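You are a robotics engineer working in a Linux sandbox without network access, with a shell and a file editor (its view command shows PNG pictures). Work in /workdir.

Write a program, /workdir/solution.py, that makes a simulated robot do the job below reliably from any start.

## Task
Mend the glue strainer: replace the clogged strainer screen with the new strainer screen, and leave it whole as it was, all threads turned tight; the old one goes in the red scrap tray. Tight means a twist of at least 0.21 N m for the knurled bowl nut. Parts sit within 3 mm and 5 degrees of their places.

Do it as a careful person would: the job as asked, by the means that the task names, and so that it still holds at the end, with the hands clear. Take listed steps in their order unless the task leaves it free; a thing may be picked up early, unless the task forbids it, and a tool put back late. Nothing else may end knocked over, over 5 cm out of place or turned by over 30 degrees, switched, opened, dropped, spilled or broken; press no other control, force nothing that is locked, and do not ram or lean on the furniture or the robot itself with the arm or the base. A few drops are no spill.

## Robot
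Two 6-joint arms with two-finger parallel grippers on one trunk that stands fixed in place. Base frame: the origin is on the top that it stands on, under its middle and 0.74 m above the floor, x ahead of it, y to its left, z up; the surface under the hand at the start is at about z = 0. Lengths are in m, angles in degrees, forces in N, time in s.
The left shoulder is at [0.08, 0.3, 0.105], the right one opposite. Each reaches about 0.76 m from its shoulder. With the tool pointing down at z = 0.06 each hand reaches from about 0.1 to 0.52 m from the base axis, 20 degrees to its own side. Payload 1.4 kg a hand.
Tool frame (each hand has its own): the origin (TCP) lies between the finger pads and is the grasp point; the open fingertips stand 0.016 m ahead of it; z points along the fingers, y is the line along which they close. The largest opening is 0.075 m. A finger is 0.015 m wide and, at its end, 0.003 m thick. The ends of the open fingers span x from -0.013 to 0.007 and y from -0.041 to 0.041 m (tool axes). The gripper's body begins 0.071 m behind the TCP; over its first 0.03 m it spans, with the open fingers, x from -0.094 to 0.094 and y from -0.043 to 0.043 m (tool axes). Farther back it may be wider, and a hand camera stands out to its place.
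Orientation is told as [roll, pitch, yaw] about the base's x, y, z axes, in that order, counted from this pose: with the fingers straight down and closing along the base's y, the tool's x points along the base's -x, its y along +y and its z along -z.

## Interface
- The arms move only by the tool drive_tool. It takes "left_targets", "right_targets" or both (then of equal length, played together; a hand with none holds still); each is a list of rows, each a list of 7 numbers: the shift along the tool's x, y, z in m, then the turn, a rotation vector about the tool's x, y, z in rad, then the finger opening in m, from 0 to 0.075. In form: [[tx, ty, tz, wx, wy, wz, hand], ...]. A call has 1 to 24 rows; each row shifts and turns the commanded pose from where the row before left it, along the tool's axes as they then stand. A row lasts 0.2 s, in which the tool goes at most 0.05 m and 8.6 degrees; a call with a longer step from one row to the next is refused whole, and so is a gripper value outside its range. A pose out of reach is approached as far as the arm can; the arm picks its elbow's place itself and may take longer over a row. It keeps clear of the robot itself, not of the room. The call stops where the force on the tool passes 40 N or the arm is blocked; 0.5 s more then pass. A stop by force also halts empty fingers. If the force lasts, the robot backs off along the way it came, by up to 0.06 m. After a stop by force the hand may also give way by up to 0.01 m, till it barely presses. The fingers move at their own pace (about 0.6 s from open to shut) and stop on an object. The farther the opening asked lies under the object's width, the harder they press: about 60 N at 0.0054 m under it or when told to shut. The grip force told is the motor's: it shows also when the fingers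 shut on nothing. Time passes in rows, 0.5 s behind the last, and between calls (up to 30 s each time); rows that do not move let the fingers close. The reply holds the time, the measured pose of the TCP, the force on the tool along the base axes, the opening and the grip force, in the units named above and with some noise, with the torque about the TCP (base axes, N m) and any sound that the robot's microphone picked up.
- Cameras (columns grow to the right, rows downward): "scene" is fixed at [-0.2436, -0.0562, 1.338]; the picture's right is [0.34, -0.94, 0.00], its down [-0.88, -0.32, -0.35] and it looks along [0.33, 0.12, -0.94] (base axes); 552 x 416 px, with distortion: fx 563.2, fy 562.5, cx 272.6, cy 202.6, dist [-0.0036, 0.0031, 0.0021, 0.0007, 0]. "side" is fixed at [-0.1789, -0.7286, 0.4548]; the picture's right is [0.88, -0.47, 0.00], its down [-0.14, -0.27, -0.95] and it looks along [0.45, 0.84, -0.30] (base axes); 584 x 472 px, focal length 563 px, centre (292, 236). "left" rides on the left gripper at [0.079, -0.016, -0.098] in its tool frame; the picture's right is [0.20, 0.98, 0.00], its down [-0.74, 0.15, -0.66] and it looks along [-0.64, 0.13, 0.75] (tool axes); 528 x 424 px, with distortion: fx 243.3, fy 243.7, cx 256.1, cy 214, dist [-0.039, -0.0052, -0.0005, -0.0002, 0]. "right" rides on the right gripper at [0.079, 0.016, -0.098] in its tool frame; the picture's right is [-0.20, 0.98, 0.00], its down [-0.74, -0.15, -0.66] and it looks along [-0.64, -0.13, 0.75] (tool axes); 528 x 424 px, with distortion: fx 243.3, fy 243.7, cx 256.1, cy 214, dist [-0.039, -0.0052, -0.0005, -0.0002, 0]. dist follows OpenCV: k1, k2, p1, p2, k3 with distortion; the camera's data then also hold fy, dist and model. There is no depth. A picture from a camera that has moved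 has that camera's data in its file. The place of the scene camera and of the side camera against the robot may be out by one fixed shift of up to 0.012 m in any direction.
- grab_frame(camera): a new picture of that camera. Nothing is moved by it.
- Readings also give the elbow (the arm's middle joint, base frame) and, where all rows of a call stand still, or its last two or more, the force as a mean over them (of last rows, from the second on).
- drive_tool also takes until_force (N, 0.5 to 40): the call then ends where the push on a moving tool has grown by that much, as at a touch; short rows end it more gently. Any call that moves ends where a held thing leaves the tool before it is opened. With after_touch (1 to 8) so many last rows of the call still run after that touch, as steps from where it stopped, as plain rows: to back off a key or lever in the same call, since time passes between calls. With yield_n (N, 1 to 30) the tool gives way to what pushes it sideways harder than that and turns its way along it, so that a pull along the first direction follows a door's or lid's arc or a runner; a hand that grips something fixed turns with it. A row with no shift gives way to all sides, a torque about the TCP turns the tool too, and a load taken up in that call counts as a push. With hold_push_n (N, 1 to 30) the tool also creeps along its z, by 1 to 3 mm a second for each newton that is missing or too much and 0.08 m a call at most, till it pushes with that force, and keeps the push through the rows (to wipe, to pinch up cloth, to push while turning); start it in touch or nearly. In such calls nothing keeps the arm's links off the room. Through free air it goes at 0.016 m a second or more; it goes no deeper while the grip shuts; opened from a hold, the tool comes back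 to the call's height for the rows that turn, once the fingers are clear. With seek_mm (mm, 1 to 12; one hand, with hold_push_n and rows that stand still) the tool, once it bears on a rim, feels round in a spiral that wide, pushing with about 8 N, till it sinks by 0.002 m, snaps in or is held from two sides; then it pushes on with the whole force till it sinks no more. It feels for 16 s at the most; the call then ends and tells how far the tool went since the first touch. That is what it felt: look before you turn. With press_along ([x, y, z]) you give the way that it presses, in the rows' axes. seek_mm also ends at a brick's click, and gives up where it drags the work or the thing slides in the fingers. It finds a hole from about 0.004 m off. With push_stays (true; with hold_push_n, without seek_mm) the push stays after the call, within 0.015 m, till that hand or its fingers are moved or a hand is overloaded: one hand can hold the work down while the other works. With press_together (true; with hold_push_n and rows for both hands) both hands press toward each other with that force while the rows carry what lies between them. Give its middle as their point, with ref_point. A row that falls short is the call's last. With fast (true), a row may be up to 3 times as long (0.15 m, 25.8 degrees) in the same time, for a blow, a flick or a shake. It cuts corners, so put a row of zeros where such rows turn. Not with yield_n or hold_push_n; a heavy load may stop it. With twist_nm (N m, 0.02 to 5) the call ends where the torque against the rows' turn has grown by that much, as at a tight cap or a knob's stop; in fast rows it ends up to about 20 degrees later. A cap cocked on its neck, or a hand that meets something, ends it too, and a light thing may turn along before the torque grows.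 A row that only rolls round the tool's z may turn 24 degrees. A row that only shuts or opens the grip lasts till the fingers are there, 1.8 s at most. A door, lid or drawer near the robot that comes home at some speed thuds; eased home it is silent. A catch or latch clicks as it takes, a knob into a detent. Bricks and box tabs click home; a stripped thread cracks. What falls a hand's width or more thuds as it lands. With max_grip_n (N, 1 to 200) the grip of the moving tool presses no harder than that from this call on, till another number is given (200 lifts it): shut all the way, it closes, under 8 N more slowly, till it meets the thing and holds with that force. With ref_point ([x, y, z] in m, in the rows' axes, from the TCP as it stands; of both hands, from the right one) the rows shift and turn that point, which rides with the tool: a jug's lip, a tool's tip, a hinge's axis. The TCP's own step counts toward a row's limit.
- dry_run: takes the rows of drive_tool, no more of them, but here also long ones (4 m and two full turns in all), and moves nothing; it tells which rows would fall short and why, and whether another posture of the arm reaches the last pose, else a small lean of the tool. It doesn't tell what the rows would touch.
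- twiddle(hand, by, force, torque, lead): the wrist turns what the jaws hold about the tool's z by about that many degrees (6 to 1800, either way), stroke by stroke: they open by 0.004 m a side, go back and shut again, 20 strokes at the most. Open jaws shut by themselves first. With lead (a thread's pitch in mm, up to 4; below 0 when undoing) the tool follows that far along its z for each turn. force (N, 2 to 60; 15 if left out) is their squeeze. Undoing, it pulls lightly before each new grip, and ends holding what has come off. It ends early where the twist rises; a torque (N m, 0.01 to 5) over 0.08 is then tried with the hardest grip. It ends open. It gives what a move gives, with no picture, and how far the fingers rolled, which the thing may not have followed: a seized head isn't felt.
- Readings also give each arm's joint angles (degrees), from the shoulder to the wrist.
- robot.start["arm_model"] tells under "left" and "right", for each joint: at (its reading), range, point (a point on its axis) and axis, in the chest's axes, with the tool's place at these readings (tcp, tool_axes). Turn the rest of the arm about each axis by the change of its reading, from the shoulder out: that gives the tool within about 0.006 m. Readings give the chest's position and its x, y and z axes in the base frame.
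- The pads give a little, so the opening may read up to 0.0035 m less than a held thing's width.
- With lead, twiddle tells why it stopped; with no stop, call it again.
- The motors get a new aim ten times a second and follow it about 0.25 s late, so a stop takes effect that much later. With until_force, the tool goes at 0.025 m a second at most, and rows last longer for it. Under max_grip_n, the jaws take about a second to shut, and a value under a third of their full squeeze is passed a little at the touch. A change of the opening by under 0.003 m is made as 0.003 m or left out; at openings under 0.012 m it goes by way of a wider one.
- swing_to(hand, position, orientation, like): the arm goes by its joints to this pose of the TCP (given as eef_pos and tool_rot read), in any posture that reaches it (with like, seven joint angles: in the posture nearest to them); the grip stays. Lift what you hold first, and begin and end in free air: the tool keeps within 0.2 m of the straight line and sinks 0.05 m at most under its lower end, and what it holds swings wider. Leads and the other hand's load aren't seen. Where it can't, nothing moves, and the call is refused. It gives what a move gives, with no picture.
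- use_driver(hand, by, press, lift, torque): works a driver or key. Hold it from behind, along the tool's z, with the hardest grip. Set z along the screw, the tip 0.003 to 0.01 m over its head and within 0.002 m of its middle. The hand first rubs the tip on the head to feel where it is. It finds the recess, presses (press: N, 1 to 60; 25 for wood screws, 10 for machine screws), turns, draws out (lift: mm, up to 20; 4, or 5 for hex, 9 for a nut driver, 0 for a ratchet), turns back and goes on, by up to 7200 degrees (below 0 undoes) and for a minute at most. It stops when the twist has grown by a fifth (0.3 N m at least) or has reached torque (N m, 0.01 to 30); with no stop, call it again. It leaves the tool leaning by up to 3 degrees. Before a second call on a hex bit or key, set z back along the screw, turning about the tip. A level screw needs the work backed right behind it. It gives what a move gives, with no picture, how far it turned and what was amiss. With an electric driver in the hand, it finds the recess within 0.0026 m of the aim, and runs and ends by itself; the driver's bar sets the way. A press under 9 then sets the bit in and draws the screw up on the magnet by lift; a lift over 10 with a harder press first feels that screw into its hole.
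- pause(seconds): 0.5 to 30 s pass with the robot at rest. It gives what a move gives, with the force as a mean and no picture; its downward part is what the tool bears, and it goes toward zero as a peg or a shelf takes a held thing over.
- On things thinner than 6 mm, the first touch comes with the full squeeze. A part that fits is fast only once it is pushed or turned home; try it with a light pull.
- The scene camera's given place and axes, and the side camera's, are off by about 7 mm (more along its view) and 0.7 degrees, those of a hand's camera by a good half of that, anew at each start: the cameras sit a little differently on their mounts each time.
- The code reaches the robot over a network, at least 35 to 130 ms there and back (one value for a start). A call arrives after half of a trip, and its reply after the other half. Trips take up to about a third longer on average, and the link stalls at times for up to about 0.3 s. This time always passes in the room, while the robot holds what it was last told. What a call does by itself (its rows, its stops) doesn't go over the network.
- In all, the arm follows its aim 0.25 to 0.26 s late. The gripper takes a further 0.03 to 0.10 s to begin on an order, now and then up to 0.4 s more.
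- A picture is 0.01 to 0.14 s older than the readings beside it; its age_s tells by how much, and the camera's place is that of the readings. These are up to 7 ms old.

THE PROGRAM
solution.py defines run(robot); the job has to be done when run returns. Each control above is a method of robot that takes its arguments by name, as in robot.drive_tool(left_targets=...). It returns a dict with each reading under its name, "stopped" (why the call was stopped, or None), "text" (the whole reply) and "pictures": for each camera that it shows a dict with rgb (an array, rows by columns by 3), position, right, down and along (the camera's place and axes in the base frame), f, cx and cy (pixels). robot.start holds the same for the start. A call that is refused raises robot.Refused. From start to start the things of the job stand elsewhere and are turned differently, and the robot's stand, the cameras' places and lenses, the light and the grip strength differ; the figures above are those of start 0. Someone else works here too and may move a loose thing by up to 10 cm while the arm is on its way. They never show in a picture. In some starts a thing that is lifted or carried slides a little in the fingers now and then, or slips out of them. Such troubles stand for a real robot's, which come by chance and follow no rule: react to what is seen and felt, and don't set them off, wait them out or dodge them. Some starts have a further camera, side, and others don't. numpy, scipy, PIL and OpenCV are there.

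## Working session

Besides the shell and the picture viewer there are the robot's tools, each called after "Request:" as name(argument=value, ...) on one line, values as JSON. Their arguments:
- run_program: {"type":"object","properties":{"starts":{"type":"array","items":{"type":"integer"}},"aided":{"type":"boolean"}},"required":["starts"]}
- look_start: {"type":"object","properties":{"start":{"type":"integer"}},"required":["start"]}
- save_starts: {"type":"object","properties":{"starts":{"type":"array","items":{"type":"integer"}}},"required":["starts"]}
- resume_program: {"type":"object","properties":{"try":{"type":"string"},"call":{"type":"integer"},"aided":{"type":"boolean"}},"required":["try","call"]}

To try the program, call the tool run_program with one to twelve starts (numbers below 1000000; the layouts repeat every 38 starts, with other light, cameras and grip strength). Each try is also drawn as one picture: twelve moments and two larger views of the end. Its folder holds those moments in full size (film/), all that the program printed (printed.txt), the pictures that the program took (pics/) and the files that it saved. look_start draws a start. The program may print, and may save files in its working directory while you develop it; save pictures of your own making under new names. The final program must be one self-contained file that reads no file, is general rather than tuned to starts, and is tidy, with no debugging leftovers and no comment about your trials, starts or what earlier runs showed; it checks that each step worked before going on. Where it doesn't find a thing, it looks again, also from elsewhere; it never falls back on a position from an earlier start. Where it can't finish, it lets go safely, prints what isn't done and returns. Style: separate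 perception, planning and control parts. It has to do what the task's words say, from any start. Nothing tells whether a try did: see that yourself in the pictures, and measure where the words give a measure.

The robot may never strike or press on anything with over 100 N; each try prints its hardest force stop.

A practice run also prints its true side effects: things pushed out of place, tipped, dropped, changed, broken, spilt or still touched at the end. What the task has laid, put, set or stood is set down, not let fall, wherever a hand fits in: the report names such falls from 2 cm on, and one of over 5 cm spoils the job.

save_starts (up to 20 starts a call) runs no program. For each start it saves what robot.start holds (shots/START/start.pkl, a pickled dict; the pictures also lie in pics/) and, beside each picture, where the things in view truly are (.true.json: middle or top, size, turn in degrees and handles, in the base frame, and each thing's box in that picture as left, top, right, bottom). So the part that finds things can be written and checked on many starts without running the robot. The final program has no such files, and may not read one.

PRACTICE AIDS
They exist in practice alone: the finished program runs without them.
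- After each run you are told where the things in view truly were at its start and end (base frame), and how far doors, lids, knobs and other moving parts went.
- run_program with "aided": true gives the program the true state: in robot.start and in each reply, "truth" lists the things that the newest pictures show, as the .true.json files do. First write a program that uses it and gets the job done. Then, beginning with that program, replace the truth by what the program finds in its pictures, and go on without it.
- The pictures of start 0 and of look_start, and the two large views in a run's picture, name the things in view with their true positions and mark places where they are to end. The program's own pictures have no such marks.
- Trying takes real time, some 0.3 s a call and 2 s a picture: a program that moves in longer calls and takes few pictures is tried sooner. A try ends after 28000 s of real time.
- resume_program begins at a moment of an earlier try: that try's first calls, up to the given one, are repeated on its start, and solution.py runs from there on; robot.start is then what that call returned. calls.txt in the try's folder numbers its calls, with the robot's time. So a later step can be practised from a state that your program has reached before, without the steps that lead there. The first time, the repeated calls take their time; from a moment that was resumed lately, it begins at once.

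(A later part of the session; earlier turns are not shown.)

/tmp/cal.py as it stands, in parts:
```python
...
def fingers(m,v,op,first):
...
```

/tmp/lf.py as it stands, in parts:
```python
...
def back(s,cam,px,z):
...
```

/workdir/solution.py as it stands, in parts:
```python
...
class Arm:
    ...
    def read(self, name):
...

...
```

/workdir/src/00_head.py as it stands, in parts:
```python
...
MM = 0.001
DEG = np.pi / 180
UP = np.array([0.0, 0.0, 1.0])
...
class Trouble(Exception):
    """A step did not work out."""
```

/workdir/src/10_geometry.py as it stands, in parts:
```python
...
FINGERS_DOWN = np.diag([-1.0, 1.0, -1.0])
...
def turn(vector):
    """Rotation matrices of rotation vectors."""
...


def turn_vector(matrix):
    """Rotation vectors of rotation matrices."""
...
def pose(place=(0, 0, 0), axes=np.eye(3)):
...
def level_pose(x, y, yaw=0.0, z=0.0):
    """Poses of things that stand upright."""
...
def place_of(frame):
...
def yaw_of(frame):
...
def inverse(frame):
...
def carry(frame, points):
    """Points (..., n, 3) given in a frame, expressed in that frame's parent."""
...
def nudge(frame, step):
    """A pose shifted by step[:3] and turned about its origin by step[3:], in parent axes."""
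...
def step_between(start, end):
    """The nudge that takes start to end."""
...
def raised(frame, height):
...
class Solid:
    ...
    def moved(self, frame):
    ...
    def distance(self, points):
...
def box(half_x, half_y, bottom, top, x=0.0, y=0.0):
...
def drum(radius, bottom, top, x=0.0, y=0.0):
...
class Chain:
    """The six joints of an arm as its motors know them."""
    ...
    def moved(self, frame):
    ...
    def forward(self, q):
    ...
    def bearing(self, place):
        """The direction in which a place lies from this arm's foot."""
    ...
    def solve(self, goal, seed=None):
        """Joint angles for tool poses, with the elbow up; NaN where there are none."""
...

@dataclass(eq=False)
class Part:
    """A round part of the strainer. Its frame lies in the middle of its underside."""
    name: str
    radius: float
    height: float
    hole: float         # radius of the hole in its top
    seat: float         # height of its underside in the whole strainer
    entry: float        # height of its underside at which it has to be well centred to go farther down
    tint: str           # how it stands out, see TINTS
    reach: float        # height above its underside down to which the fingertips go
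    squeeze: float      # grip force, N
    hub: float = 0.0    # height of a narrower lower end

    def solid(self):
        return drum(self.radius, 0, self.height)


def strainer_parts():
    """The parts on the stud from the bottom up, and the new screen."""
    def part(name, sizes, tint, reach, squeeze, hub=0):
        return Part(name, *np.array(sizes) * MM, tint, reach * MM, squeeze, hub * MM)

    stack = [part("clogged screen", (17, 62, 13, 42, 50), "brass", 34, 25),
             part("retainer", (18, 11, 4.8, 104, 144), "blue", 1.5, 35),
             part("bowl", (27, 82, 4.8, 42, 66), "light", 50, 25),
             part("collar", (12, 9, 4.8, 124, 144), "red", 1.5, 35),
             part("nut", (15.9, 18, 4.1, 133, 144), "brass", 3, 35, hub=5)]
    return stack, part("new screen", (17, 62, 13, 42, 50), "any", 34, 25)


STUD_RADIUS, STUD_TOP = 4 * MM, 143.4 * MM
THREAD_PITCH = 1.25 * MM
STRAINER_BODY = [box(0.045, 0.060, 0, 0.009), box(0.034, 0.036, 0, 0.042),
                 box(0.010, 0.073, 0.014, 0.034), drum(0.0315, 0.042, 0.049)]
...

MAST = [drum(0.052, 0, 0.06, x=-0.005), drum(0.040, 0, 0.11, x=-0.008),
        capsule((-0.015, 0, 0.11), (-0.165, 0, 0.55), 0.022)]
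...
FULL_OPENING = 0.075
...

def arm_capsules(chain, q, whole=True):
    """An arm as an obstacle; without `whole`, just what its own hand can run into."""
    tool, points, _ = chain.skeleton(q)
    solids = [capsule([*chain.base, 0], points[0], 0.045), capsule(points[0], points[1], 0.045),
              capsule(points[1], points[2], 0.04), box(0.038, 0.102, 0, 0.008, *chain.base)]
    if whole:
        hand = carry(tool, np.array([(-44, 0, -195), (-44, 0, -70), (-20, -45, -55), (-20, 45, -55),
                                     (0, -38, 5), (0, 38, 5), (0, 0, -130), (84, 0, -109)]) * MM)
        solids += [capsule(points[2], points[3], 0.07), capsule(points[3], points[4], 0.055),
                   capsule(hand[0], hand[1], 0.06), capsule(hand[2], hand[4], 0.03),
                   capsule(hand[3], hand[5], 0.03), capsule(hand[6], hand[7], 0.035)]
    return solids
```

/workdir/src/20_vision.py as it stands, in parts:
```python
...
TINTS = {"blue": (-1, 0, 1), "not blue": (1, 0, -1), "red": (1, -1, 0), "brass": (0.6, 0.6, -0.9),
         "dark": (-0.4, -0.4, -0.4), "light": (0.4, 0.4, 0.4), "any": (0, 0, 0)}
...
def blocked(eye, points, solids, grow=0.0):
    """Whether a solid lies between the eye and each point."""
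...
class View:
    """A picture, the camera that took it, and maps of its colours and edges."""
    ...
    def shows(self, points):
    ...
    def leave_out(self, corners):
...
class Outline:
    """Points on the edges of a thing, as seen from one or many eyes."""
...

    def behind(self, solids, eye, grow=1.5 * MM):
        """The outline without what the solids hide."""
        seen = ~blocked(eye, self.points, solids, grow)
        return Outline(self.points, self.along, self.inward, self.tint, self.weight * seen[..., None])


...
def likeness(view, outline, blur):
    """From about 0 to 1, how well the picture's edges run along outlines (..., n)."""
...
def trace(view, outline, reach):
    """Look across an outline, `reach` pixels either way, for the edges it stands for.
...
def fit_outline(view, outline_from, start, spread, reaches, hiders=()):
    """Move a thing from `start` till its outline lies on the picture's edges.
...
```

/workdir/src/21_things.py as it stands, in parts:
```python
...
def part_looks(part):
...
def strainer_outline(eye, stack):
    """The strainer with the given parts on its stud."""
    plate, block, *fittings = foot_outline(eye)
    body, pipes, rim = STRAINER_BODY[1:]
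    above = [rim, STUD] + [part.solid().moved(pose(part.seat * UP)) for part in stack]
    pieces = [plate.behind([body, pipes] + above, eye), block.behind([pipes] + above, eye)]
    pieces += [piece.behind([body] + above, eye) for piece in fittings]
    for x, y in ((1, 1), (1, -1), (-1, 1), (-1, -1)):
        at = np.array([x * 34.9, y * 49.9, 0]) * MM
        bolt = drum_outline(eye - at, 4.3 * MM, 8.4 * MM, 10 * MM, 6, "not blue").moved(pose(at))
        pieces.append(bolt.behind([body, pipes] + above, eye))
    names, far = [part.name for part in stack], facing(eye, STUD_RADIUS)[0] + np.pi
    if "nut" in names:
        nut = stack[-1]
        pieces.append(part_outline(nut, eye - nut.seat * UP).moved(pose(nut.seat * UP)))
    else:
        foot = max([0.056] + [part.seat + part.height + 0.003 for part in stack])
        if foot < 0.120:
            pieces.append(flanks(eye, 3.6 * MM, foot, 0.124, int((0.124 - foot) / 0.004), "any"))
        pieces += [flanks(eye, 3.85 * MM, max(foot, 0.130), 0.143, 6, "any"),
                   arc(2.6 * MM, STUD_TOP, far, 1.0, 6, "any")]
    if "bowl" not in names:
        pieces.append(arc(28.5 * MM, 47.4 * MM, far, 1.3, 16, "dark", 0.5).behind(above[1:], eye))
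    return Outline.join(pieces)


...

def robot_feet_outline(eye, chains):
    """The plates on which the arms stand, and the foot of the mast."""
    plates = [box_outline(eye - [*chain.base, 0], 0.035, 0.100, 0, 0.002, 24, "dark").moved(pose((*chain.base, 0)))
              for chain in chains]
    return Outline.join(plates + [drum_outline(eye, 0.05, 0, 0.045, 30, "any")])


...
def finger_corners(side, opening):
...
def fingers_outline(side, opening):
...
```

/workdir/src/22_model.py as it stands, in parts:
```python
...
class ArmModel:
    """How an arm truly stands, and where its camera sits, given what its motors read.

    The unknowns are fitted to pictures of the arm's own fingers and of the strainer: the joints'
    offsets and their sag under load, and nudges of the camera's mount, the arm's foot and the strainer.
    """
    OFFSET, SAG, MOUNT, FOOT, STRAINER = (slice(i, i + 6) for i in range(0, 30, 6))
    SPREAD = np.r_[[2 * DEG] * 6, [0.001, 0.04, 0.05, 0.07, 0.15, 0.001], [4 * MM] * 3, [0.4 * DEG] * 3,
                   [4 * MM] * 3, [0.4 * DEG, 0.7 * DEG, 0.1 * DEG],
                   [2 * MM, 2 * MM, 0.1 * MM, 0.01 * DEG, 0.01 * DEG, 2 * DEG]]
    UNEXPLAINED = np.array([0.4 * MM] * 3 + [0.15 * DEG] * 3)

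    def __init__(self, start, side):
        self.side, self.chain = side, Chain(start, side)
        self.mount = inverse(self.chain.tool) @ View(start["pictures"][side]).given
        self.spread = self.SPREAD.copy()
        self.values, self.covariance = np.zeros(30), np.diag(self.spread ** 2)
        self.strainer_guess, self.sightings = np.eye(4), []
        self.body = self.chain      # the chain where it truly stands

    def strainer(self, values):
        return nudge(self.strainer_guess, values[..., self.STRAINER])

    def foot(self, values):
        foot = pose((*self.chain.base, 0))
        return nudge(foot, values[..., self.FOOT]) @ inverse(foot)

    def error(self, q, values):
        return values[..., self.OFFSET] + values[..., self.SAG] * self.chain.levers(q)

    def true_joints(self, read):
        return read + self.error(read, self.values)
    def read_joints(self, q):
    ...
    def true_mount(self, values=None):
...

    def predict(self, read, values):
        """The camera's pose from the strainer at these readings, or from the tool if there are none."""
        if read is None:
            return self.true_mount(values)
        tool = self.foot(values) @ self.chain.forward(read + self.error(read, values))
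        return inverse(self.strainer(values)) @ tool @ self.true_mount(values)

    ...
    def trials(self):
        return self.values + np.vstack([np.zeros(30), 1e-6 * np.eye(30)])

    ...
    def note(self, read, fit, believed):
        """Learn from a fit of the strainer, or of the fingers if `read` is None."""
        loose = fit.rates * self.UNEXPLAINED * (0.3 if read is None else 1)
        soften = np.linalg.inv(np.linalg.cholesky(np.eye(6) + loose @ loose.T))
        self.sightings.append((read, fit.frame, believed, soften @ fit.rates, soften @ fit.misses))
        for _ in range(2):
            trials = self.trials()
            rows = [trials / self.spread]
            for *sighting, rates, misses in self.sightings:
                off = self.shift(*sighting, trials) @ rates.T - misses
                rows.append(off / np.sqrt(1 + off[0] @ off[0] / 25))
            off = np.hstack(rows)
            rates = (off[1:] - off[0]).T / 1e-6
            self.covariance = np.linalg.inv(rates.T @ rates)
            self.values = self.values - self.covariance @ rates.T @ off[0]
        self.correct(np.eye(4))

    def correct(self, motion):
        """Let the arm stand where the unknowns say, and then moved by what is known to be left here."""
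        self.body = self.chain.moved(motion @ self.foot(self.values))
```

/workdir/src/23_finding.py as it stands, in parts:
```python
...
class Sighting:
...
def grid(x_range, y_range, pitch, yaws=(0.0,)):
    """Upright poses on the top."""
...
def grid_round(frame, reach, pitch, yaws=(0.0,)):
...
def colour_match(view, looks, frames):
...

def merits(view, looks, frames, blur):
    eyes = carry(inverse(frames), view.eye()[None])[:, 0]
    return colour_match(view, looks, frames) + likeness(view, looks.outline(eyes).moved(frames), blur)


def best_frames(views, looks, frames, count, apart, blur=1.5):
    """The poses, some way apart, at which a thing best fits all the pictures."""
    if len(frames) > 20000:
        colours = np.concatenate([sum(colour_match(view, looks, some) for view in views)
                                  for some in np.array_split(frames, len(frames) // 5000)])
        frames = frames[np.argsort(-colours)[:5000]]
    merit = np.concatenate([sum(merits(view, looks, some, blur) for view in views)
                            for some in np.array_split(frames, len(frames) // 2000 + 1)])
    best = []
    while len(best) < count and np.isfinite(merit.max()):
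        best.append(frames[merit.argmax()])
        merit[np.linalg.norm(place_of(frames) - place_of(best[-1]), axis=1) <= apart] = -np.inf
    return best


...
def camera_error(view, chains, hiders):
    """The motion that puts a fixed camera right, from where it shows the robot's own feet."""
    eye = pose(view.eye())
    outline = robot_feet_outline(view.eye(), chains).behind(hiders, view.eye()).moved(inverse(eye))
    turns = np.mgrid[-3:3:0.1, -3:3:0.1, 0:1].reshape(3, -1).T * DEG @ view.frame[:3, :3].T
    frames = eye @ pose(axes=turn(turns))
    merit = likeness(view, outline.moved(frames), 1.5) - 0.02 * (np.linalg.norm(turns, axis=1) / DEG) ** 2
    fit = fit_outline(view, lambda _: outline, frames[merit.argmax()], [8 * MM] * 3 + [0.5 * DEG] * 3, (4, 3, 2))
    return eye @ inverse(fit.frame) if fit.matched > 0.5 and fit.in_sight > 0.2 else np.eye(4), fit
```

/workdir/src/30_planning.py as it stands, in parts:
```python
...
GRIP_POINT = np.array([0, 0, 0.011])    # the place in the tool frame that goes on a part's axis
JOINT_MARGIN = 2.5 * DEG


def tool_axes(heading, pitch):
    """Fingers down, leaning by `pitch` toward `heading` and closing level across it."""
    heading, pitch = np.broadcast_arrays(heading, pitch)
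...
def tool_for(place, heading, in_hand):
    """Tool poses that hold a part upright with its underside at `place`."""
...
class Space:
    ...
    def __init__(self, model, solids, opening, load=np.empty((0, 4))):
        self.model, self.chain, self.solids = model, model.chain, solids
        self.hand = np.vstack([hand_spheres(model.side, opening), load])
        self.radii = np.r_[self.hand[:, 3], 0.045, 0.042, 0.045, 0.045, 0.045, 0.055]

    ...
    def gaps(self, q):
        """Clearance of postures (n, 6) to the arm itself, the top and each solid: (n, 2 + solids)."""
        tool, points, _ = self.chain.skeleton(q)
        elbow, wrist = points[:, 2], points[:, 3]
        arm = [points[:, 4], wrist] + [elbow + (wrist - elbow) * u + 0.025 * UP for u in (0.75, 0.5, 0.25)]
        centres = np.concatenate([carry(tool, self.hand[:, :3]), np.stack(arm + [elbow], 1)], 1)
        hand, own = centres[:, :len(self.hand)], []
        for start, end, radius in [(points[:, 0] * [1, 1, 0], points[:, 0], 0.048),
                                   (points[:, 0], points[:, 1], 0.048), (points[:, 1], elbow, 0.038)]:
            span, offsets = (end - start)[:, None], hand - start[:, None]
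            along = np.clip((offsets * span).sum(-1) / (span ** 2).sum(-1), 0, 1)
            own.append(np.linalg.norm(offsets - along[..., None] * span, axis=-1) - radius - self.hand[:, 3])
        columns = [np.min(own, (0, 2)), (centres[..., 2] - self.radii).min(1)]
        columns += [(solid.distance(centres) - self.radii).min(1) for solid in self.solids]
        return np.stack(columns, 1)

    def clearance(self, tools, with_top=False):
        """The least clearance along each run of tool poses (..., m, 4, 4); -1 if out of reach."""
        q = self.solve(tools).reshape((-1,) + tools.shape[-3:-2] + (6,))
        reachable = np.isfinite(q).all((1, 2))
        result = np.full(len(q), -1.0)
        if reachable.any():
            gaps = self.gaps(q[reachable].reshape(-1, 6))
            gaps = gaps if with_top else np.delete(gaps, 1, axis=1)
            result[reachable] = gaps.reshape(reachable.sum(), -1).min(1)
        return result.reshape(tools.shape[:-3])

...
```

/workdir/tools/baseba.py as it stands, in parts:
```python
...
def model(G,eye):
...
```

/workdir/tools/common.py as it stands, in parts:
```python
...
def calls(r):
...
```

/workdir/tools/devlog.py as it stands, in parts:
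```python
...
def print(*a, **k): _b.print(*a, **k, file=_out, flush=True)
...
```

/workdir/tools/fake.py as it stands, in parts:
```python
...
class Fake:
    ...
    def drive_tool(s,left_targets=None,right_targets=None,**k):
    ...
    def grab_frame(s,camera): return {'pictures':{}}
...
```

```bash
cd /workdir && python - <<'E'
p='src/22_model.py'; s=open(p).read()
a=s.index("    The unknowns are fitted"); b=s.index("    def foot(self")
s=s[:a]+'''    The unknowns are fitted to pictures of the arm's own fingers and of the strainer: the joints'
    offsets and their sag under load, nudges of the camera's mount and of the arm's foot, and the
    strainer's turn.
    """
    OFFSET, SAG, MOUNT, FOOT, YAW = slice(0, 6), slice(6, 12), slice(12, 18), slice(18, 24), 24
    SPREAD = np.r_[[2 * DEG] * 6, [0.001, 0.04, 0.05, 0.07, 0.15, 0.001], [4 * MM] * 3, [0.4 * DEG] * 3,
                   [5 * MM, 5 * MM, 3 * MM, 0.4 * DEG, 0.7 * DEG, 0.1 * DEG], 3 * DEG]
    UNEXPLAINED = np.array([0.4 * MM] * 3 + [0.15 * DEG] * 3)

    def __init__(self, start, side):
        self.side, self.chain = side, Chain(start, side)
        self.mount = inverse(self.chain.tool) @ View(start["pictures"][side]).given
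        self.values, self.covariance = 0 * self.SPREAD, np.diag(self.SPREAD ** 2)
        self.anchor = np.eye(4)     # the strainer as first found
        self.sightings = []
        self.body = self.chain      # the chain where it truly stands

    def strainer(self, values):
        return self.anchor @ level_pose(0.0, 0.0, values[..., self.YAW])

'''+s[b:]
s=s.replace("np.vstack([np.zeros(30), 1e-6 * np.eye(30)])","1e-6 * np.eye(len(self.values) + 1, len(self.values), -1)").replace("self.spread","self.SPREAD")
s=s.replace('''    def predict(self''','''    def camera(self, read):
        return self.body.forward(self.true_joints(read)) @ self.true_mount()

    def predict(self''')
s=s.replace('''    def correct(self, motion):
        """Let the arm stand where the unknowns say, and then moved by what is known to be left here."""
''','''    def correct(self, motion=np.eye(4)):
        """Let the arm stand where the unknowns say, moved by what a picture has shown to be left."""
''').replace("self.correct(np.eye(4))","self.correct()")
s+='''def learn_fingers(model, view, opening):
    """Fit the camera's mount to where a picture shows the fingers."""
    outline, start = fingers_outline(model.side, opening), np.eye(4)
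    view.frame = model.true_mount()
    if not model.sightings:
        shifts = pose(np.mgrid[-15:16:1.5, -15:16:1.5, -15:16:1.5].reshape(3, -1).T * MM)
        start = shifts[likeness(view, outline.moved(shifts), 1.5).argmax()]
    fit = fit_outline(view, lambda _: outline, start, model.doubt(None, start, view.frame), (4, 3, 2))
    if fit.matched > 0.55:
        model.note(None, fit, view.frame)


def search_strainer(view, expected, stack):
    """Fit the strainer where the camera may be centimetres and degrees off: first its foot, then its lean."""
    outline = strainer_outline(carry(inverse(expected), view.eye()[None])[0], stack)
    low, high = (outline.part((outline.weight[:, 0] > 0) & ((outline.points[:, 2] > 0.06) == up))
                 for up in (False, True))
    steps = np.mgrid[-33:34:3, -33:34:3, -24:25:8, 0:1, 0:1, -8:9:4].reshape(6, -1).T * np.repeat([MM, DEG], 3)
    leans = np.mgrid[0:1, 0:1, 0:1, -9:9.1:0.75, -9:9.1:0.75, 0:1].reshape(6, -1).T * DEG
    feet, fits = nudge(expected, steps), []
    merit = np.concatenate([likeness(view, low.moved(some), 1.5) for some in np.array_split(feet, 8)])
    for foot in feet[np.argsort(-merit)[:6]]:
        frames = nudge(foot, leans)
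        start = frames[likeness(view, high.moved(frames), 1.5).argmax()]
        fits.append(fit_outline(view, lambda eye: strainer_outline(eye, stack), start,
                                [0.01, 0.01, 0.015, 0.04, 0.04, 0.06], (5, 4, 3, 2)))
    return max(fits, key=lambda fit: fit.matched * fit.in_sight)


def learn_strainer(model, view, read, stack):
    """Improve the model from a hand's picture of the strainer. Returns whether the picture showed it."""
    model.correct()
    view.frame, expected = model.camera(read), model.strainer(model.values)
    doubt = model.doubt(read, expected, view.frame)
    fit = fit_outline(view, lambda eye: strainer_outline(eye, stack), expected, doubt, (6, 4, 3, 2))
    if np.trace(doubt[:3, :3]) > (3 * MM) ** 2:
        fit = max(fit, search_strainer(view, expected, stack), key=lambda fit: fit.matched * fit.in_sight)
    LOG('strainer', fit=fit, expected=expected)
    if fit.matched < 0.58 or fit.in_sight < 0.4:
        return False
    model.note(read, fit, view.frame)
    seen_from = model.strainer(model.values) @ inverse(fit.frame) @ view.frame
    model.correct(seen_from @ inverse(model.camera(read)))
    view.frame = seen_from
    return True


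'''
open(p,'w').write(s)

p='src/20_vision.py'; s=open(p).read()
s=s.replace('''    def behind(self, solids''','''    def part(self, chosen):
        return Outline(*(values[chosen] for values in vars(self).values()))

    def behind(self, solids''')
open(p,'w').write(s)

p='src/10_geometry.py'; s=open(p).read()
a=s.index("@dataclass(eq=False)\nclass Part"); b=s.index("def strainer_parts")
s=s[:a]+'''@dataclass(eq=False)
class Thing:
    """Something that stands on the top. Its frame lies in its underside."""
    name: str
    body: list          # solids in that frame


@dataclass(eq=False)
class Part(Thing):
    """A round part of the strainer."""
    radius: float
    height: float
    hole: float         # radius of the hole in its top
    hub: float          # height of a narrower lower end
    seat: float         # height of its underside in the whole strainer
    entry: float        # height of its underside from which on it has to be well centred
    reach: float        # height above its underside down to which the fingertips go
    tint: str           # how it stands out, see TINTS
    squeeze: float      # grip force, N


'''+s[b:]
a=s.index("    def part(name, sizes"); b=s.index("STUD_RADIUS, STUD_TOP =")
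s=s[:a]+'''    def part(name, sizes, tint, squeeze):
        sizes = np.array(sizes) * MM
        return Part(name, [drum(sizes[0], 0, sizes[1])], *sizes, tint, squeeze)

    stack = [part("clogged screen", (17, 62, 13, 0, 42, 50, 34), "brass", 25),
             part("retainer", (18, 11, 4.8, 0, 104, 144, 1.5), "blue", 35),
             part("bowl", (27, 82, 4.8, 0, 42, 66, 50), "light", 25),
             part("collar", (12, 9, 4.8, 0, 124, 144, 1.5), "red", 35),
             part("nut", (15.9, 18, 4.1, 5, 133, 144, 3), "brass", 60)]
    return stack, part("new screen", (17, 62, 13, 0, 42, 50, 34), "any", 25)


'''+s[b:]
a=s.index("THREAD_PITCH ="); b=s.index("MAST = [")
s=s[:a]+'''THREAD_PITCH, THREAD_TURNS = 1.25 * MM, 6
STUD = drum(STUD_RADIUS, 0.042, STUD_TOP)
STRAINER = Thing("strainer", [box(0.045, 0.060, 0, 0.009), box(0.034, 0.036, 0, 0.042),
                              box(0.010, 0.073, 0.014, 0.034), drum(0.0315, 0.042, 0.049), STUD])

TRAY_HALF, TRAY_FLOOR, TRAY_HEIGHT = (0.065, 0.055), 0.004, 0.030
TRAY = Thing("scrap tray", [box(*TRAY_HALF, 0, TRAY_HEIGHT)])

# The leaflet's frame lies in the middle of its front edge, x pointing to its back.
LEAFLET_HALF_WIDTH, LEAFLET_LENGTH = 0.21, 0.306
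LEAFLET_BOARD = pose(axes=turn([0, 30 * DEG, 0]))
LEAFLET = Thing("leaflet", [box(0.004, LEAFLET_HALF_WIDTH, 0, LEAFLET_LENGTH, x=0.004).moved(LEAFLET_BOARD),
                            box(0.097, LEAFLET_HALF_WIDTH, 0, 0.006, x=0.097),
                            box(0.020, 0.175, 0, 0.19, x=0.13)])

'''+s[b:]
s=s.replace('''MAST = [drum(0.052, 0, 0.06, x=-0.005), drum(0.040, 0, 0.11, x=-0.008),''','''MAST = [drum(0.051, 0, 0.05), drum(0.046, 0, 0.075), drum(0.036, 0, 0.11, x=-0.004),''')
open(p,'w').write(s)

p='src/21_things.py'; s=open(p).read()
s=s.replace('''    body, pipes, rim = STRAINER_BODY[1:]
    above = [rim, STUD] + [part.solid().moved(pose(part.seat * UP)) for part in stack]''','''    _, body, pipes, *above = STRAINER.body
    above += [part.body[0].moved(pose(part.seat * UP)) for part in stack]''')
s=s.replace('''def robot_feet_outline''','''def looks_of(thing):
    if isinstance(thing, Part):
        return part_looks(thing)
    return {STRAINER: strainer_looks, TRAY: tray_looks, LEAFLET: leaflet_looks}[thing]()


def robot_feet_outline''')
open(p,'w').write(s)

p='src/23_finding.py'; s=open(p).read()
a=s.index("def best_frames"); 
s=s[:a]+'''def best_frames(view, looks, frames, count):
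    """The poses, some way apart, at which a thing best fits the picture."""
    if len(frames) > 20000:
        colours = [colour_match(view, looks, some) for some in np.array_split(frames, len(frames) // 5000)]
        frames = frames[np.argsort(-np.concatenate(colours))[:6000]]
    merit = np.concatenate([merits(view, looks, some) for some in np.array_split(frames, len(frames) // 2000 + 1)])
    best = []
    while len(best) < count and np.isfinite(merit.max()):
        best.append(frames[merit.argmax()])
        merit[np.linalg.norm(place_of(frames) - place_of(best[-1]), axis=1) < 5 * MM] = -np.inf
    return best


ON_THE_TOP = np.array([5 * MM, 5 * MM, 0.5 * MM, 0.3 * DEG, 0.3 * DEG, 3 * DEG])


def sight(view, thing, frames, hiders=(), spread=ON_THE_TOP, count=3):
    """The best Sighting of a thing at about one of the poses."""
    looks = looks_of(thing)
    middles = carry(frames, looks.middle[None])[:, 0]
    frames = frames[view.shows(middles) & ~blocked(view.eye(), middles, hiders)]
    sightings = [Sighting(None, 0, 0, 0)]
    for frame in best_frames(view, looks, frames, count) if len(frames) else []:
        fit = fit_outline(view, looks.outline, frame, spread, (3, 2, 2), hiders)
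        sightings.append(Sighting(fit.frame, colour_match(view, looks, fit.frame), fit.in_sight, fit.matched))
    best = max(sightings, key=Sighting.merit)
    LOG('sight', thing=thing.name, n=len(frames), best=best)
    return best


def sight_in_hand(view, part, expected, grip_point):
    """The Sighting of a held part, which may have slid and tipped between the fingers. All in the tool frame."""
    steps = np.mgrid[-4:4.1:2, 0:1, -4:21:2, 0:1, -20:21:5, 0:1].reshape(6, -1).T * np.repeat([MM, DEG], 3)
    about_grip = pose(grip_point)
    lever = np.eye(6)
    lever[:3, 3:] = np.cross(np.eye(3), place_of(expected) - grip_point).T
    spread = lever @ np.diag(np.square([1.5 * MM, 0.4 * MM, 1.2 * MM, 0.7 * DEG, 1.5 * DEG, 0.1 * DEG])) @ lever.T
    unmoved = sight(view, part, expected[None], spread=spread)
    slid = sight(view, part, nudge(about_grip, steps) @ inverse(about_grip) @ expected, spread=4 * spread)
    return slid if slid.merit() > unmoved.merit() + 0.12 else unmoved


def camera_error(view, chains, hiders):
    """The motion that puts a fixed camera right, from where it shows the robot's own feet."""
    eye = pose(view.eye())
    outline = robot_feet_outline(view.eye(), chains).behind(hiders, view.eye()).moved(inverse(eye))
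    turns = np.mgrid[-3:3:0.1, -3:3:0.1, 0:1].reshape(3, -1).T * DEG @ view.frame[:3, :3].T
    frames = eye @ pose(axes=turn(turns))
    merit = likeness(view, outline.moved(frames), 1.5) - 0.02 * (np.linalg.norm(turns, axis=1) / DEG) ** 2
    fit = fit_outline(view, lambda _: outline, frames[merit.argmax()], [8 * MM] * 3 + [0.5 * DEG] * 3, (4, 3, 2))
    return eye @ inverse(fit.frame) if fit.matched > 0.5 and fit.in_sight > 0.2 else np.eye(4)


class Scene:
    """Where the things of the job are, as far as is known."""
    # where to search for a thing: range of x, range of y, step, turns
    SEARCH = {LEAFLET: ((0.16, 0.52), (-0.4, 0.4), 0.008, np.arange(-39, 40, 3) * DEG),
              STRAINER: ((0.04, 0.36), (-0.3, 0.3), 0.005, np.arange(-18, 19, 6) * DEG),
              TRAY: ((-0.02, 0.44), (-0.52, 0.52), 0.008, np.arange(0, 180, 10) * DEG)}
    PART_SEARCH = (-0.05, 0.5), (-0.52, 0.52), 0.004, [0.0]
    SHOVE = 0.115       # how far someone else may have moved a thing

    def __init__(self):
        self.stack, self.new_screen = strainer_parts()      # the stack is what sits on the stud
        self.frames = {}                                    # of all else that stands somewhere

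    def frame(self, thing):
        return raised(self.frames[STRAINER], thing.seat) if thing in self.stack else self.frames[thing]

    def solids(self, without=()):
        things = list(self.frames) + (self.stack if STRAINER in self.frames else [])
        return MAST + [solid.moved(self.frame(thing)) for thing in things if thing not in without
                       for solid in thing.body]

    def free(self, thing, frames, robot):
        """Those of the poses at which nothing else stands."""
        if thing is LEAFLET:
            return frames
        gaps = [solid.distance(place_of(frames) + 5 * MM * UP) for solid in self.solids([thing]) + robot]
        return frames[np.min(gaps, 0) > (0.6 * thing.radius if isinstance(thing, Part) else 0.03)]

    def hiders(self, thing, robot):
        return self.solids([thing]) + robot if isinstance(thing, Part) else []

    def believe(self, thing, sighting, merit):
        if sighting.merit() >= merit:
            self.frames[thing] = level_pose(*place_of(sighting.frame)[:2], yaw_of(sighting.frame))
        return sighting.merit() >= merit

    def search(self, view, thing, robot):
        """Look for a thing all over the top."""
        frames = self.free(thing, grid(*self.SEARCH.get(thing, self.PART_SEARCH)), robot)
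        sighting = sight(view, thing, frames, self.hiders(thing, robot), count=5)
        return self.believe(thing, sighting, 1.1 if isinstance(thing, Part) else 0.7)

    def track(self, view, thing, robot):
        """Look for a thing where it was, and else where someone may have put it. Returns whether it shows."""
        was, hiders = self.frames[thing], self.hiders(thing, robot)
        yaws = [0.0] if isinstance(thing, Part) else np.arange(-4, 5, 4) * DEG
        near = sight(view, thing, grid_round(was, 8 * MM, 2 * MM, yaws), hiders, count=2)
        if near.merit() >= 1.1:
            return self.believe(thing, near, 1.1)
        *_, pitch, yaws = self.SEARCH.get(thing, self.PART_SEARCH)
        frames = self.free(thing, grid_round(was, self.SHOVE, pitch, yaws), robot)
        far = sight(view, thing, frames, hiders)
        return self.believe(thing, far, max(1.2, near.merit() + 0.3)) or self.believe(thing, near, 0.8)


'''
s=s.replace("def merits(view, looks, frames, blur):","def merits(view, looks, frames):").replace("moved(frames), blur)","moved(frames), 1.5)")
open(p,'w').write(s)

p='src/30_planning.py'; s=open(p).read()
s=s.replace('''        self.model, self.chain, self.solids = model, model.chain, solids
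''','''        self.model, self.chain, self.solids = model, model.body, solids
''')
s=s.replace('''(centres[..., 2] - self.radii).min(1)]''','''(centres[..., 2] - self.radii).min(1) - FLOOR]''')
s=s.replace('''JOINT_MARGIN = 2.5 * DEG
''','''JOINT_MARGIN = 2.5 * DEG
FLOOR, MARGIN = 0.06, 0.03      # on its way, a hand keeps the margin to things and to a floor over the top
PITCHES = np.arange(0, 36, 5) * DEG
HEADINGS = np.arange(-130, 131, 10) * DEG       # from the way in which the arm reaches out
''')
s=s.replace("Clearance of postures (n, 6) to the arm itself, the top and each solid","Clearance of postures (n, 6) to the arm itself, the floor and each solid").replace("with_top","with_floor")
s+='''def opening_for(part):
    return min(2 * part.radius + 0.020, FULL_OPENING)


def hover_height(part, on_stud):
    """The height of a held part's underside before it goes down, or after it has come up."""
    return STUD_TOP + 12 * MM if on_stud else FLOOR + MARGIN


def upright_runs(places, headings, in_hand, top):
    """Tool poses (..., 3) that take a held part from places straight up to the height `top`."""
    rises = np.multiply.outer(top - places[..., 2], [0, 0.5, 1])
    return tool_for(places[..., None, :] + rises[..., None] * UP, headings[..., None], in_hand)


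def best_headings(space, places, in_hand, top, headings=HEADINGS):
    """For each place (n, 3), the heading with most room to work there, and that room."""
    angles = space.chain.bearing(places)[:, None] + headings
    room = space.clearance(upright_runs(places[:, None], angles, in_hand, top))
    best = (np.minimum(room, MARGIN) - 0.004 * headings ** 2).argmax(1)
    return angles[np.arange(len(places)), best], room[np.arange(len(places)), best]


def parking_places(space, part, in_hand, stud):
    """Where a held part can wait: (place, heading), well clear of all else and not far away."""
    places = place_of(grid((0.10, 0.44), (-0.44, 0.44), 0.015))
    away = np.linalg.norm(places[:, :2] - space.chain.base, axis=1)
    gaps = np.min([solid.distance(places + height * UP) for solid in space.solids for height in (0.01, 0.06)], 0)
    merit = np.minimum(gaps - part.radius, 0.07) - 0.08 * np.linalg.norm(places - stud, axis=1)
    merit[(away < 0.19) | (away > 0.40) | (gaps < part.radius + 0.015)] = -np.inf
    order = np.argsort(-merit)[:np.isfinite(merit).sum()][:240]
    if not len(order):
        return None
    headings, room = best_headings(space, places[order], in_hand, hover_height(part, False), HEADINGS[4:-4:3])
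    best = (merit[order] + 3 * np.minimum(room, MARGIN)).argmax()
    return (places[order[best]], headings[best]) if room[best] > 10 * MM else None


def stroke_headings(space, stud, nut, in_hand, middle):
    """The range of headings round `middle` in which the hand can turn the nut."""
    angles = middle + np.arange(-36, 37) * 5 * DEG
    runs = upright_runs(stud + nut.seat * UP, angles, in_hand, nut.seat + THREAD_PITCH * THREAD_TURNS + 4 * MM)
    free = space.clearance(runs) > 15 * MM
    low, high = (int(np.argmin(np.r_[side, False])) for side in (free[35::-1], free[37:]))
    while low + high > 36:
        low, high = (low - 1, high) if low > high else (low, high - 1)
    return angles[36 - low], angles[36 + high]


def viewpoints(space, points, margin, hiders=(), count=1500):
    """Postures in which the hand's camera sees the points clear of the fingers."""
    random = np.random.default_rng(0)
    places = np.c_[points[0, :2] + random.normal(0, 0.07, (count, 2)), random.uniform(0.11, 0.27, count)]
    headings = space.chain.bearing(places) + random.uniform(-100, 100, count) * DEG
    tools = pose(places, tool_axes(headings, random.uniform(0, 35, count) * DEG))
    cameras = tools @ space.model.true_mount()
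    local = carry(inverse(cameras), points)
    right, down = local[..., 0] / local[..., 2], local[..., 1] / local[..., 2]
    framed = ((local[..., 2] > 0) & (np.abs(right) < 0.6) & (down > -0.7) & (down < -0.15)).all(1)
    chosen = [i for i in np.flatnonzero(framed) if not blocked(place_of(cameras[i]), points, hiders).any()]
    q = space.solve(tools[chosen]) if chosen else np.empty((0, 6))
    q = q[np.isfinite(q).all(1)]
    return q[space.gaps(q).min(1) > margin] if len(q) else q


def resting_posture(space):
    """A posture high up and out to the arm's own side."""
    bearings = np.arange(30, 91, 10) * DEG * np.sign(space.chain.base[1])
    places = np.c_[space.chain.base + 0.24 * np.c_[np.cos(bearings), np.sin(bearings)], 0 * bearings + 0.18]
    tools = pose(places, tool_axes(bearings, 20 * DEG))
    room = np.minimum(space.clearance(tools[:, None]), 0.09)
    return space.solve(tools[(room - 0.01 * np.abs(np.abs(bearings) - 60 * DEG)).argmax()])


'''
open(p,'w').write(s)
E
cat > src/40_control.py <<'E'
# ======================================================================================
# Control
# ======================================================================================

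ROWS_PER_CALL = 24


class Arm:
    """Moves one arm. Poses given and returned are true ones, as far as its model knows."""

    def __init__(self, robot, side):
        self.robot, self.side, self.model = robot, side, ArmModel(robot.start, side)
        self.chain = self.model.chain
        self.take_reading(robot.start)
        self.aim = self.chain.forward(self.read)    # the commanded pose, as the motors see it
        self.jaws = FULL_OPENING                    # the commanded opening
        self.load, self.in_hand = None, None        # the held part and its pose in the tool frame

    def value(self, name):
        return np.array(self.reading[f"{self.side}_{name}"])

    def opening(self):
        return float(self.value("opening"))

    def take_reading(self, reading):
        self.reading, self.read = reading, np.array(reading[f"{self.side}_joint angles"])[Chain.JOINTS] * DEG
        axes = Rotation.from_euler("xyz", self.value("tool_rot"), degrees=True).as_matrix()
        self.take_pose(pose(self.value("eef_pos"), axes @ FINGERS_DOWN))

    def take_pose(self, read_pose):
        q = self.chain.solve(read_pose, self.read)
        self.read = q if np.isfinite(q).all() else self.read

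    def joints(self):
        return self.model.true_joints(self.read)

    def tool(self):
        return self.model.body.forward(self.joints())

    def load_frame(self):
        return self.tool() @ self.in_hand

    def holds(self, part):
        return abs(self.opening() - 2 * part.radius) < 4.5 * MM

    def aims_for(self, tools):
        """What the motors have to read for the tool to be truly at these poses."""
        q = self.model.body.solve(tools, self.joints())
        if not np.isfinite(q).all():
            raise Trouble("a pose is out of reach")
        return self.chain.forward(self.model.read_joints(q))

    def rows_to(self, aims):
        """Rows that lead through the aims, and where they end once they are rounded."""
        rows, here = [], self.aim
        for aim in aims:
            change = inverse(here) @ aim
            step = np.round(np.r_[place_of(change), turn_vector(change[:3, :3])], 4)
            rows.append([*step.tolist(), self.jaws])
            here = here @ pose(step[:3], turn(step[3:]))
        return rows, here

    def send(self, aims, **options):
        """Send the motors through the aims. Returns why they did not go all the way, or None."""
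        for first in range(0, len(aims), ROWS_PER_CALL):
            rows, end = self.rows_to(aims[first:first + ROWS_PER_CALL])
            self.take_reading(self.robot.drive_tool(**{f"{self.side}_targets": rows}, **options))
            hindrance = self.reading["stopped"] or next((key for key in self.reading if "out of reach" in key), None)
            self.aim = self.chain.forward(self.read) if hindrance else end
            if hindrance:
                return hindrance
        return None

    def drive(self, aims, **options):
        hindrance = self.send(aims, **options)
        if hindrance:
            raise Trouble(f"the {self.side} arm was held up: {hindrance}")

    def follow(self, postures):
        """Travel through free air along a route of joint angles."""
        fine = np.vstack([np.linspace(a, b, 60) for a, b in zip(postures, postures[1:])])
        aims = self.chain.forward(self.model.read_joints(fine))
        steps = step_between(aims[:-1], aims[1:])
        rows = np.max([np.linalg.norm(steps[:, :3], axis=1) / 0.025,
                       np.linalg.norm(steps[:, 3:], axis=1) / (6 * DEG),
                       np.abs(np.diff(fine, axis=0)).max(1) / (7 * DEG)], 0)
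        clock = np.r_[0, np.cumsum(rows)]
        ticks = np.r_[np.linspace(0, clock[-1], int(clock[-1]) + 2)[1:], clock[-1]]
        q = np.stack([np.interp(ticks, clock, angles) for angles in fine.T], 1)
        self.drive(self.chain.forward(self.model.read_joints(q)))

    def slide_aim(self, aim, pace):
        step = step_between(self.aim, aim)
        count = int(max(np.linalg.norm(step[:3]) / pace, np.linalg.norm(step[3:]) / (6 * DEG))) + 1
        self.drive(nudge(self.aim, np.outer(np.r_[1:count + 1, count] / count, step)))

    def slide(self, tool, pace=0.012):
        """Go straight to a pose, by at most `pace` a row."""
        self.slide_aim(self.aims_for(tool), pace)

    def close_in(self, tool, pace=0.006):
        """Shift the command by what is left to a pose, so that the soft joints' lag is made up for."""
        self.slide_aim(nudge(self.aim, step_between(self.chain.forward(self.read), self.aims_for(tool))), pace)

    def settle(self, tool, within=0.8 * MM, tries=3):
        for _ in range(tries):
            miss = step_between(self.tool(), tool)
            if np.linalg.norm(miss[:3]) < within and np.linalg.norm(miss[3:]) < 0.6 * DEG:
                return
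            self.close_in(tool)

    def set_jaws(self, opening, force=None):
        self.jaws = round(float(min(opening, FULL_OPENING)), 4)
        self.drive([self.aim], **({"max_grip_n": force} if force else {}))


class Cameras:
    """Takes pictures and says truly from where."""

    def __init__(self, robot, arms):
        self.robot, self.arms, self.errors = robot, arms, {}
        self.fixed_names = [name for name in ("scene", "side") if name in robot.start["pictures"]]

    def fixed(self, name, picture=None):
        view = View(picture or self.robot.grab_frame(camera=name)["pictures"][name])
        if name not in self.errors:
            hiders = MAST[1:] + [solid for arm in self.arms for solid in arm_capsules(arm.chain, arm.read)]
            self.errors[name] = camera_error(view, [arm.chain for arm in self.arms], hiders)
        view.frame = self.errors[name] @ view.given
        return view

    def bare(self, arm):
        view = View(self.robot.grab_frame(camera=arm.side)["pictures"][arm.side])
        arm.take_pose(view.given @ inverse(arm.model.mount))
        return view

    def hand(self, arm):
        """A hand's picture, without the fingers."""
        view = self.bare(arm)
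        view.frame = arm.model.true_mount()
        for corners in finger_corners(arm.side, arm.opening()):
            view.leave_out(corners[[2, 3, 4, 5, 6]])
            view.leave_out(corners[[0, 1, 2, 6]])
        view.frame = arm.model.camera(arm.read)
        return view


E
python - <<'E'
p='/workdir/src/10_geometry.py'; s=open(p).read()
a=s.index("def arm_capsules")
print(s[a:])
E
```

```text
def arm_capsules(chain, q, whole=True):
    """An arm as an obstacle; without `whole`, just what its own hand can run into."""
    tool, points, _ = chain.skeleton(q)
    solids = [capsule([*chain.base, 0], points[0], 0.045), capsule(points[0], points[1], 0.045),
              capsule(points[1], points[2], 0.04), box(0.038, 0.102, 0, 0.008, *chain.base)]
    if whole:
        hand = carry(tool, np.array([(-44, 0, -195), (-44, 0, -70), (-20, -45, -55), (-20, 45, -55),
                                     (0, -38, 5), (0, 38, 5), (0, 0, -130), (84, 0, -109)]) * MM)
        solids += [capsule(points[2], points[3], 0.07), capsule(points[3], points[4], 0.055),
                   capsule(hand[0], hand[1], 0.06), capsule(hand[2], hand[4], 0.03),
                   capsule(hand[3], hand[5], 0.03), capsule(hand[6], hand[7], 0.035)]
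    return solids
```

```bash
cd /workdir && df -h . | tail -1; du -sh runs; ls runs/011_start0/pics | head -8; ls runs/011_start0; head -8 runs/011_start0/calls.txt; python - <<'E'
import sys; sys.path.insert(0,'tools')
from common import *
C=calls('011_start0'); print({k:v for k,v in C[2][2].items() if k!='pictures'}); 
for c in C[1:8]:
    if c[0]=='grab_frame': print({k:v for k,v in c[2].items() if k not in('pictures','truth')}, {k:v for k,v in c[2]['pictures']['left'].items() if k!='rgb'}); break
E
```

```text
/dev/vda        252G  2.2G   79G   3% /
481M	runs
000_left.json
000_left.png
000_right.json
000_right.png
000_scene.json
000_scene.png
000_side.json
000_side.png
calls.pkl
calls.txt
film
film.png
out.txt
pics
printed.txt
solution.py
1 3.2 s drive_tool
2 3.3 s grab_frame
3 4.3 s drive_tool
4 4.3 s grab_frame
5 5.3 s drive_tool
6 5.4 s grab_frame
7 6.6 s drive_tool
8 6.7 s grab_frame
{'stopped': None, 'text': 'taken', 'taken': '', 'truth': [{'name': 'new strainer screen', 'centre': [0.151, 0.245, 0.031], 'size': [0.034, 0.034, 0.062], 'yaw': -19.0, 'tilt': 0, 'foot_top_z': [0.0, 0.062]}, {'name': 'blue screen retainer', 'centre': [0.17, 0.15, 0.11], 'size': [0.036, 0.036, 0.011], 'yaw': -90.0, 'tilt': 0, 'foot_top_z': [0.104, 0.115]}, {'name': 'clear strainer bowl', 'centre': [0.17, 0.15, 0.083], 'size': [0.054, 0.054, 0.082], 'yaw': -90.0, 'tilt': 0, 'foot_top_z': [0.042, 0.124]}, {'name': 'red sealing collar', 'centre': [0.17, 0.15, 0.128], 'size': [0.024, 0.024, 0.009], 'yaw': -90.0, 'tilt': 0, 'foot_top_z': [0.124, 0.133]}, {'name': 'knurled bowl nut', 'centre': [0.17, 0.15, 0.142], 'size': [0.031, 0.031, 0.018], 'yaw': -90.0, 'tilt': 0, 'foot_top_z': [0.133, 0.151]}, {'name': 'clogged strainer screen', 'centre': [0.17, 0.15, 0.073], 'size': [0.034, 0.034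, 0.062], 'yaw': -90.0, 'tilt': 0, 'foot_top_z': [0.042, 0.104]}, {'name': 'red scrap tray inside', 'top': [0.2, -0.16, 0.004], 'size': [0.116, 0.096], 'yaw': -90.0}, {'name': 'red scrap tray', 'centre': [0.2, -0.16, 0.015], 'size': [0.13, 0.11, 0.03], 'yaw': -90.0, 'tilt': 0, 'foot_top_z': [0.0, 0.03]}, {'name': 'leaflet', 'centre': [0.486, 0.083, 0.133], 'size': [0.42, 0.193, 0.265], 'yaw': -95.0, 'tilt': 0, 'foot_top_z': [0.0, 0.265]}]}
{'stopped': None, 'text': 'taken', 'taken': ''} {'position': array([0.0893, 0.2296, 0.2855]), 'right': array([ 0.6774,  0.7304, -0.0877]), 'down': array([ 0.3551, -0.2202,  0.9086]), 'along': array([ 0.6443, -0.6466, -0.4085]), 'f': 243.3, 'cx': 256.1, 'cy': 214.0, 'fy': 243.7, 'dist': array([-0.039 , -0.0052, -0.0005, -0.0002,  0.    ]), 'model': 'radial', 'age_s': 0.029}
```

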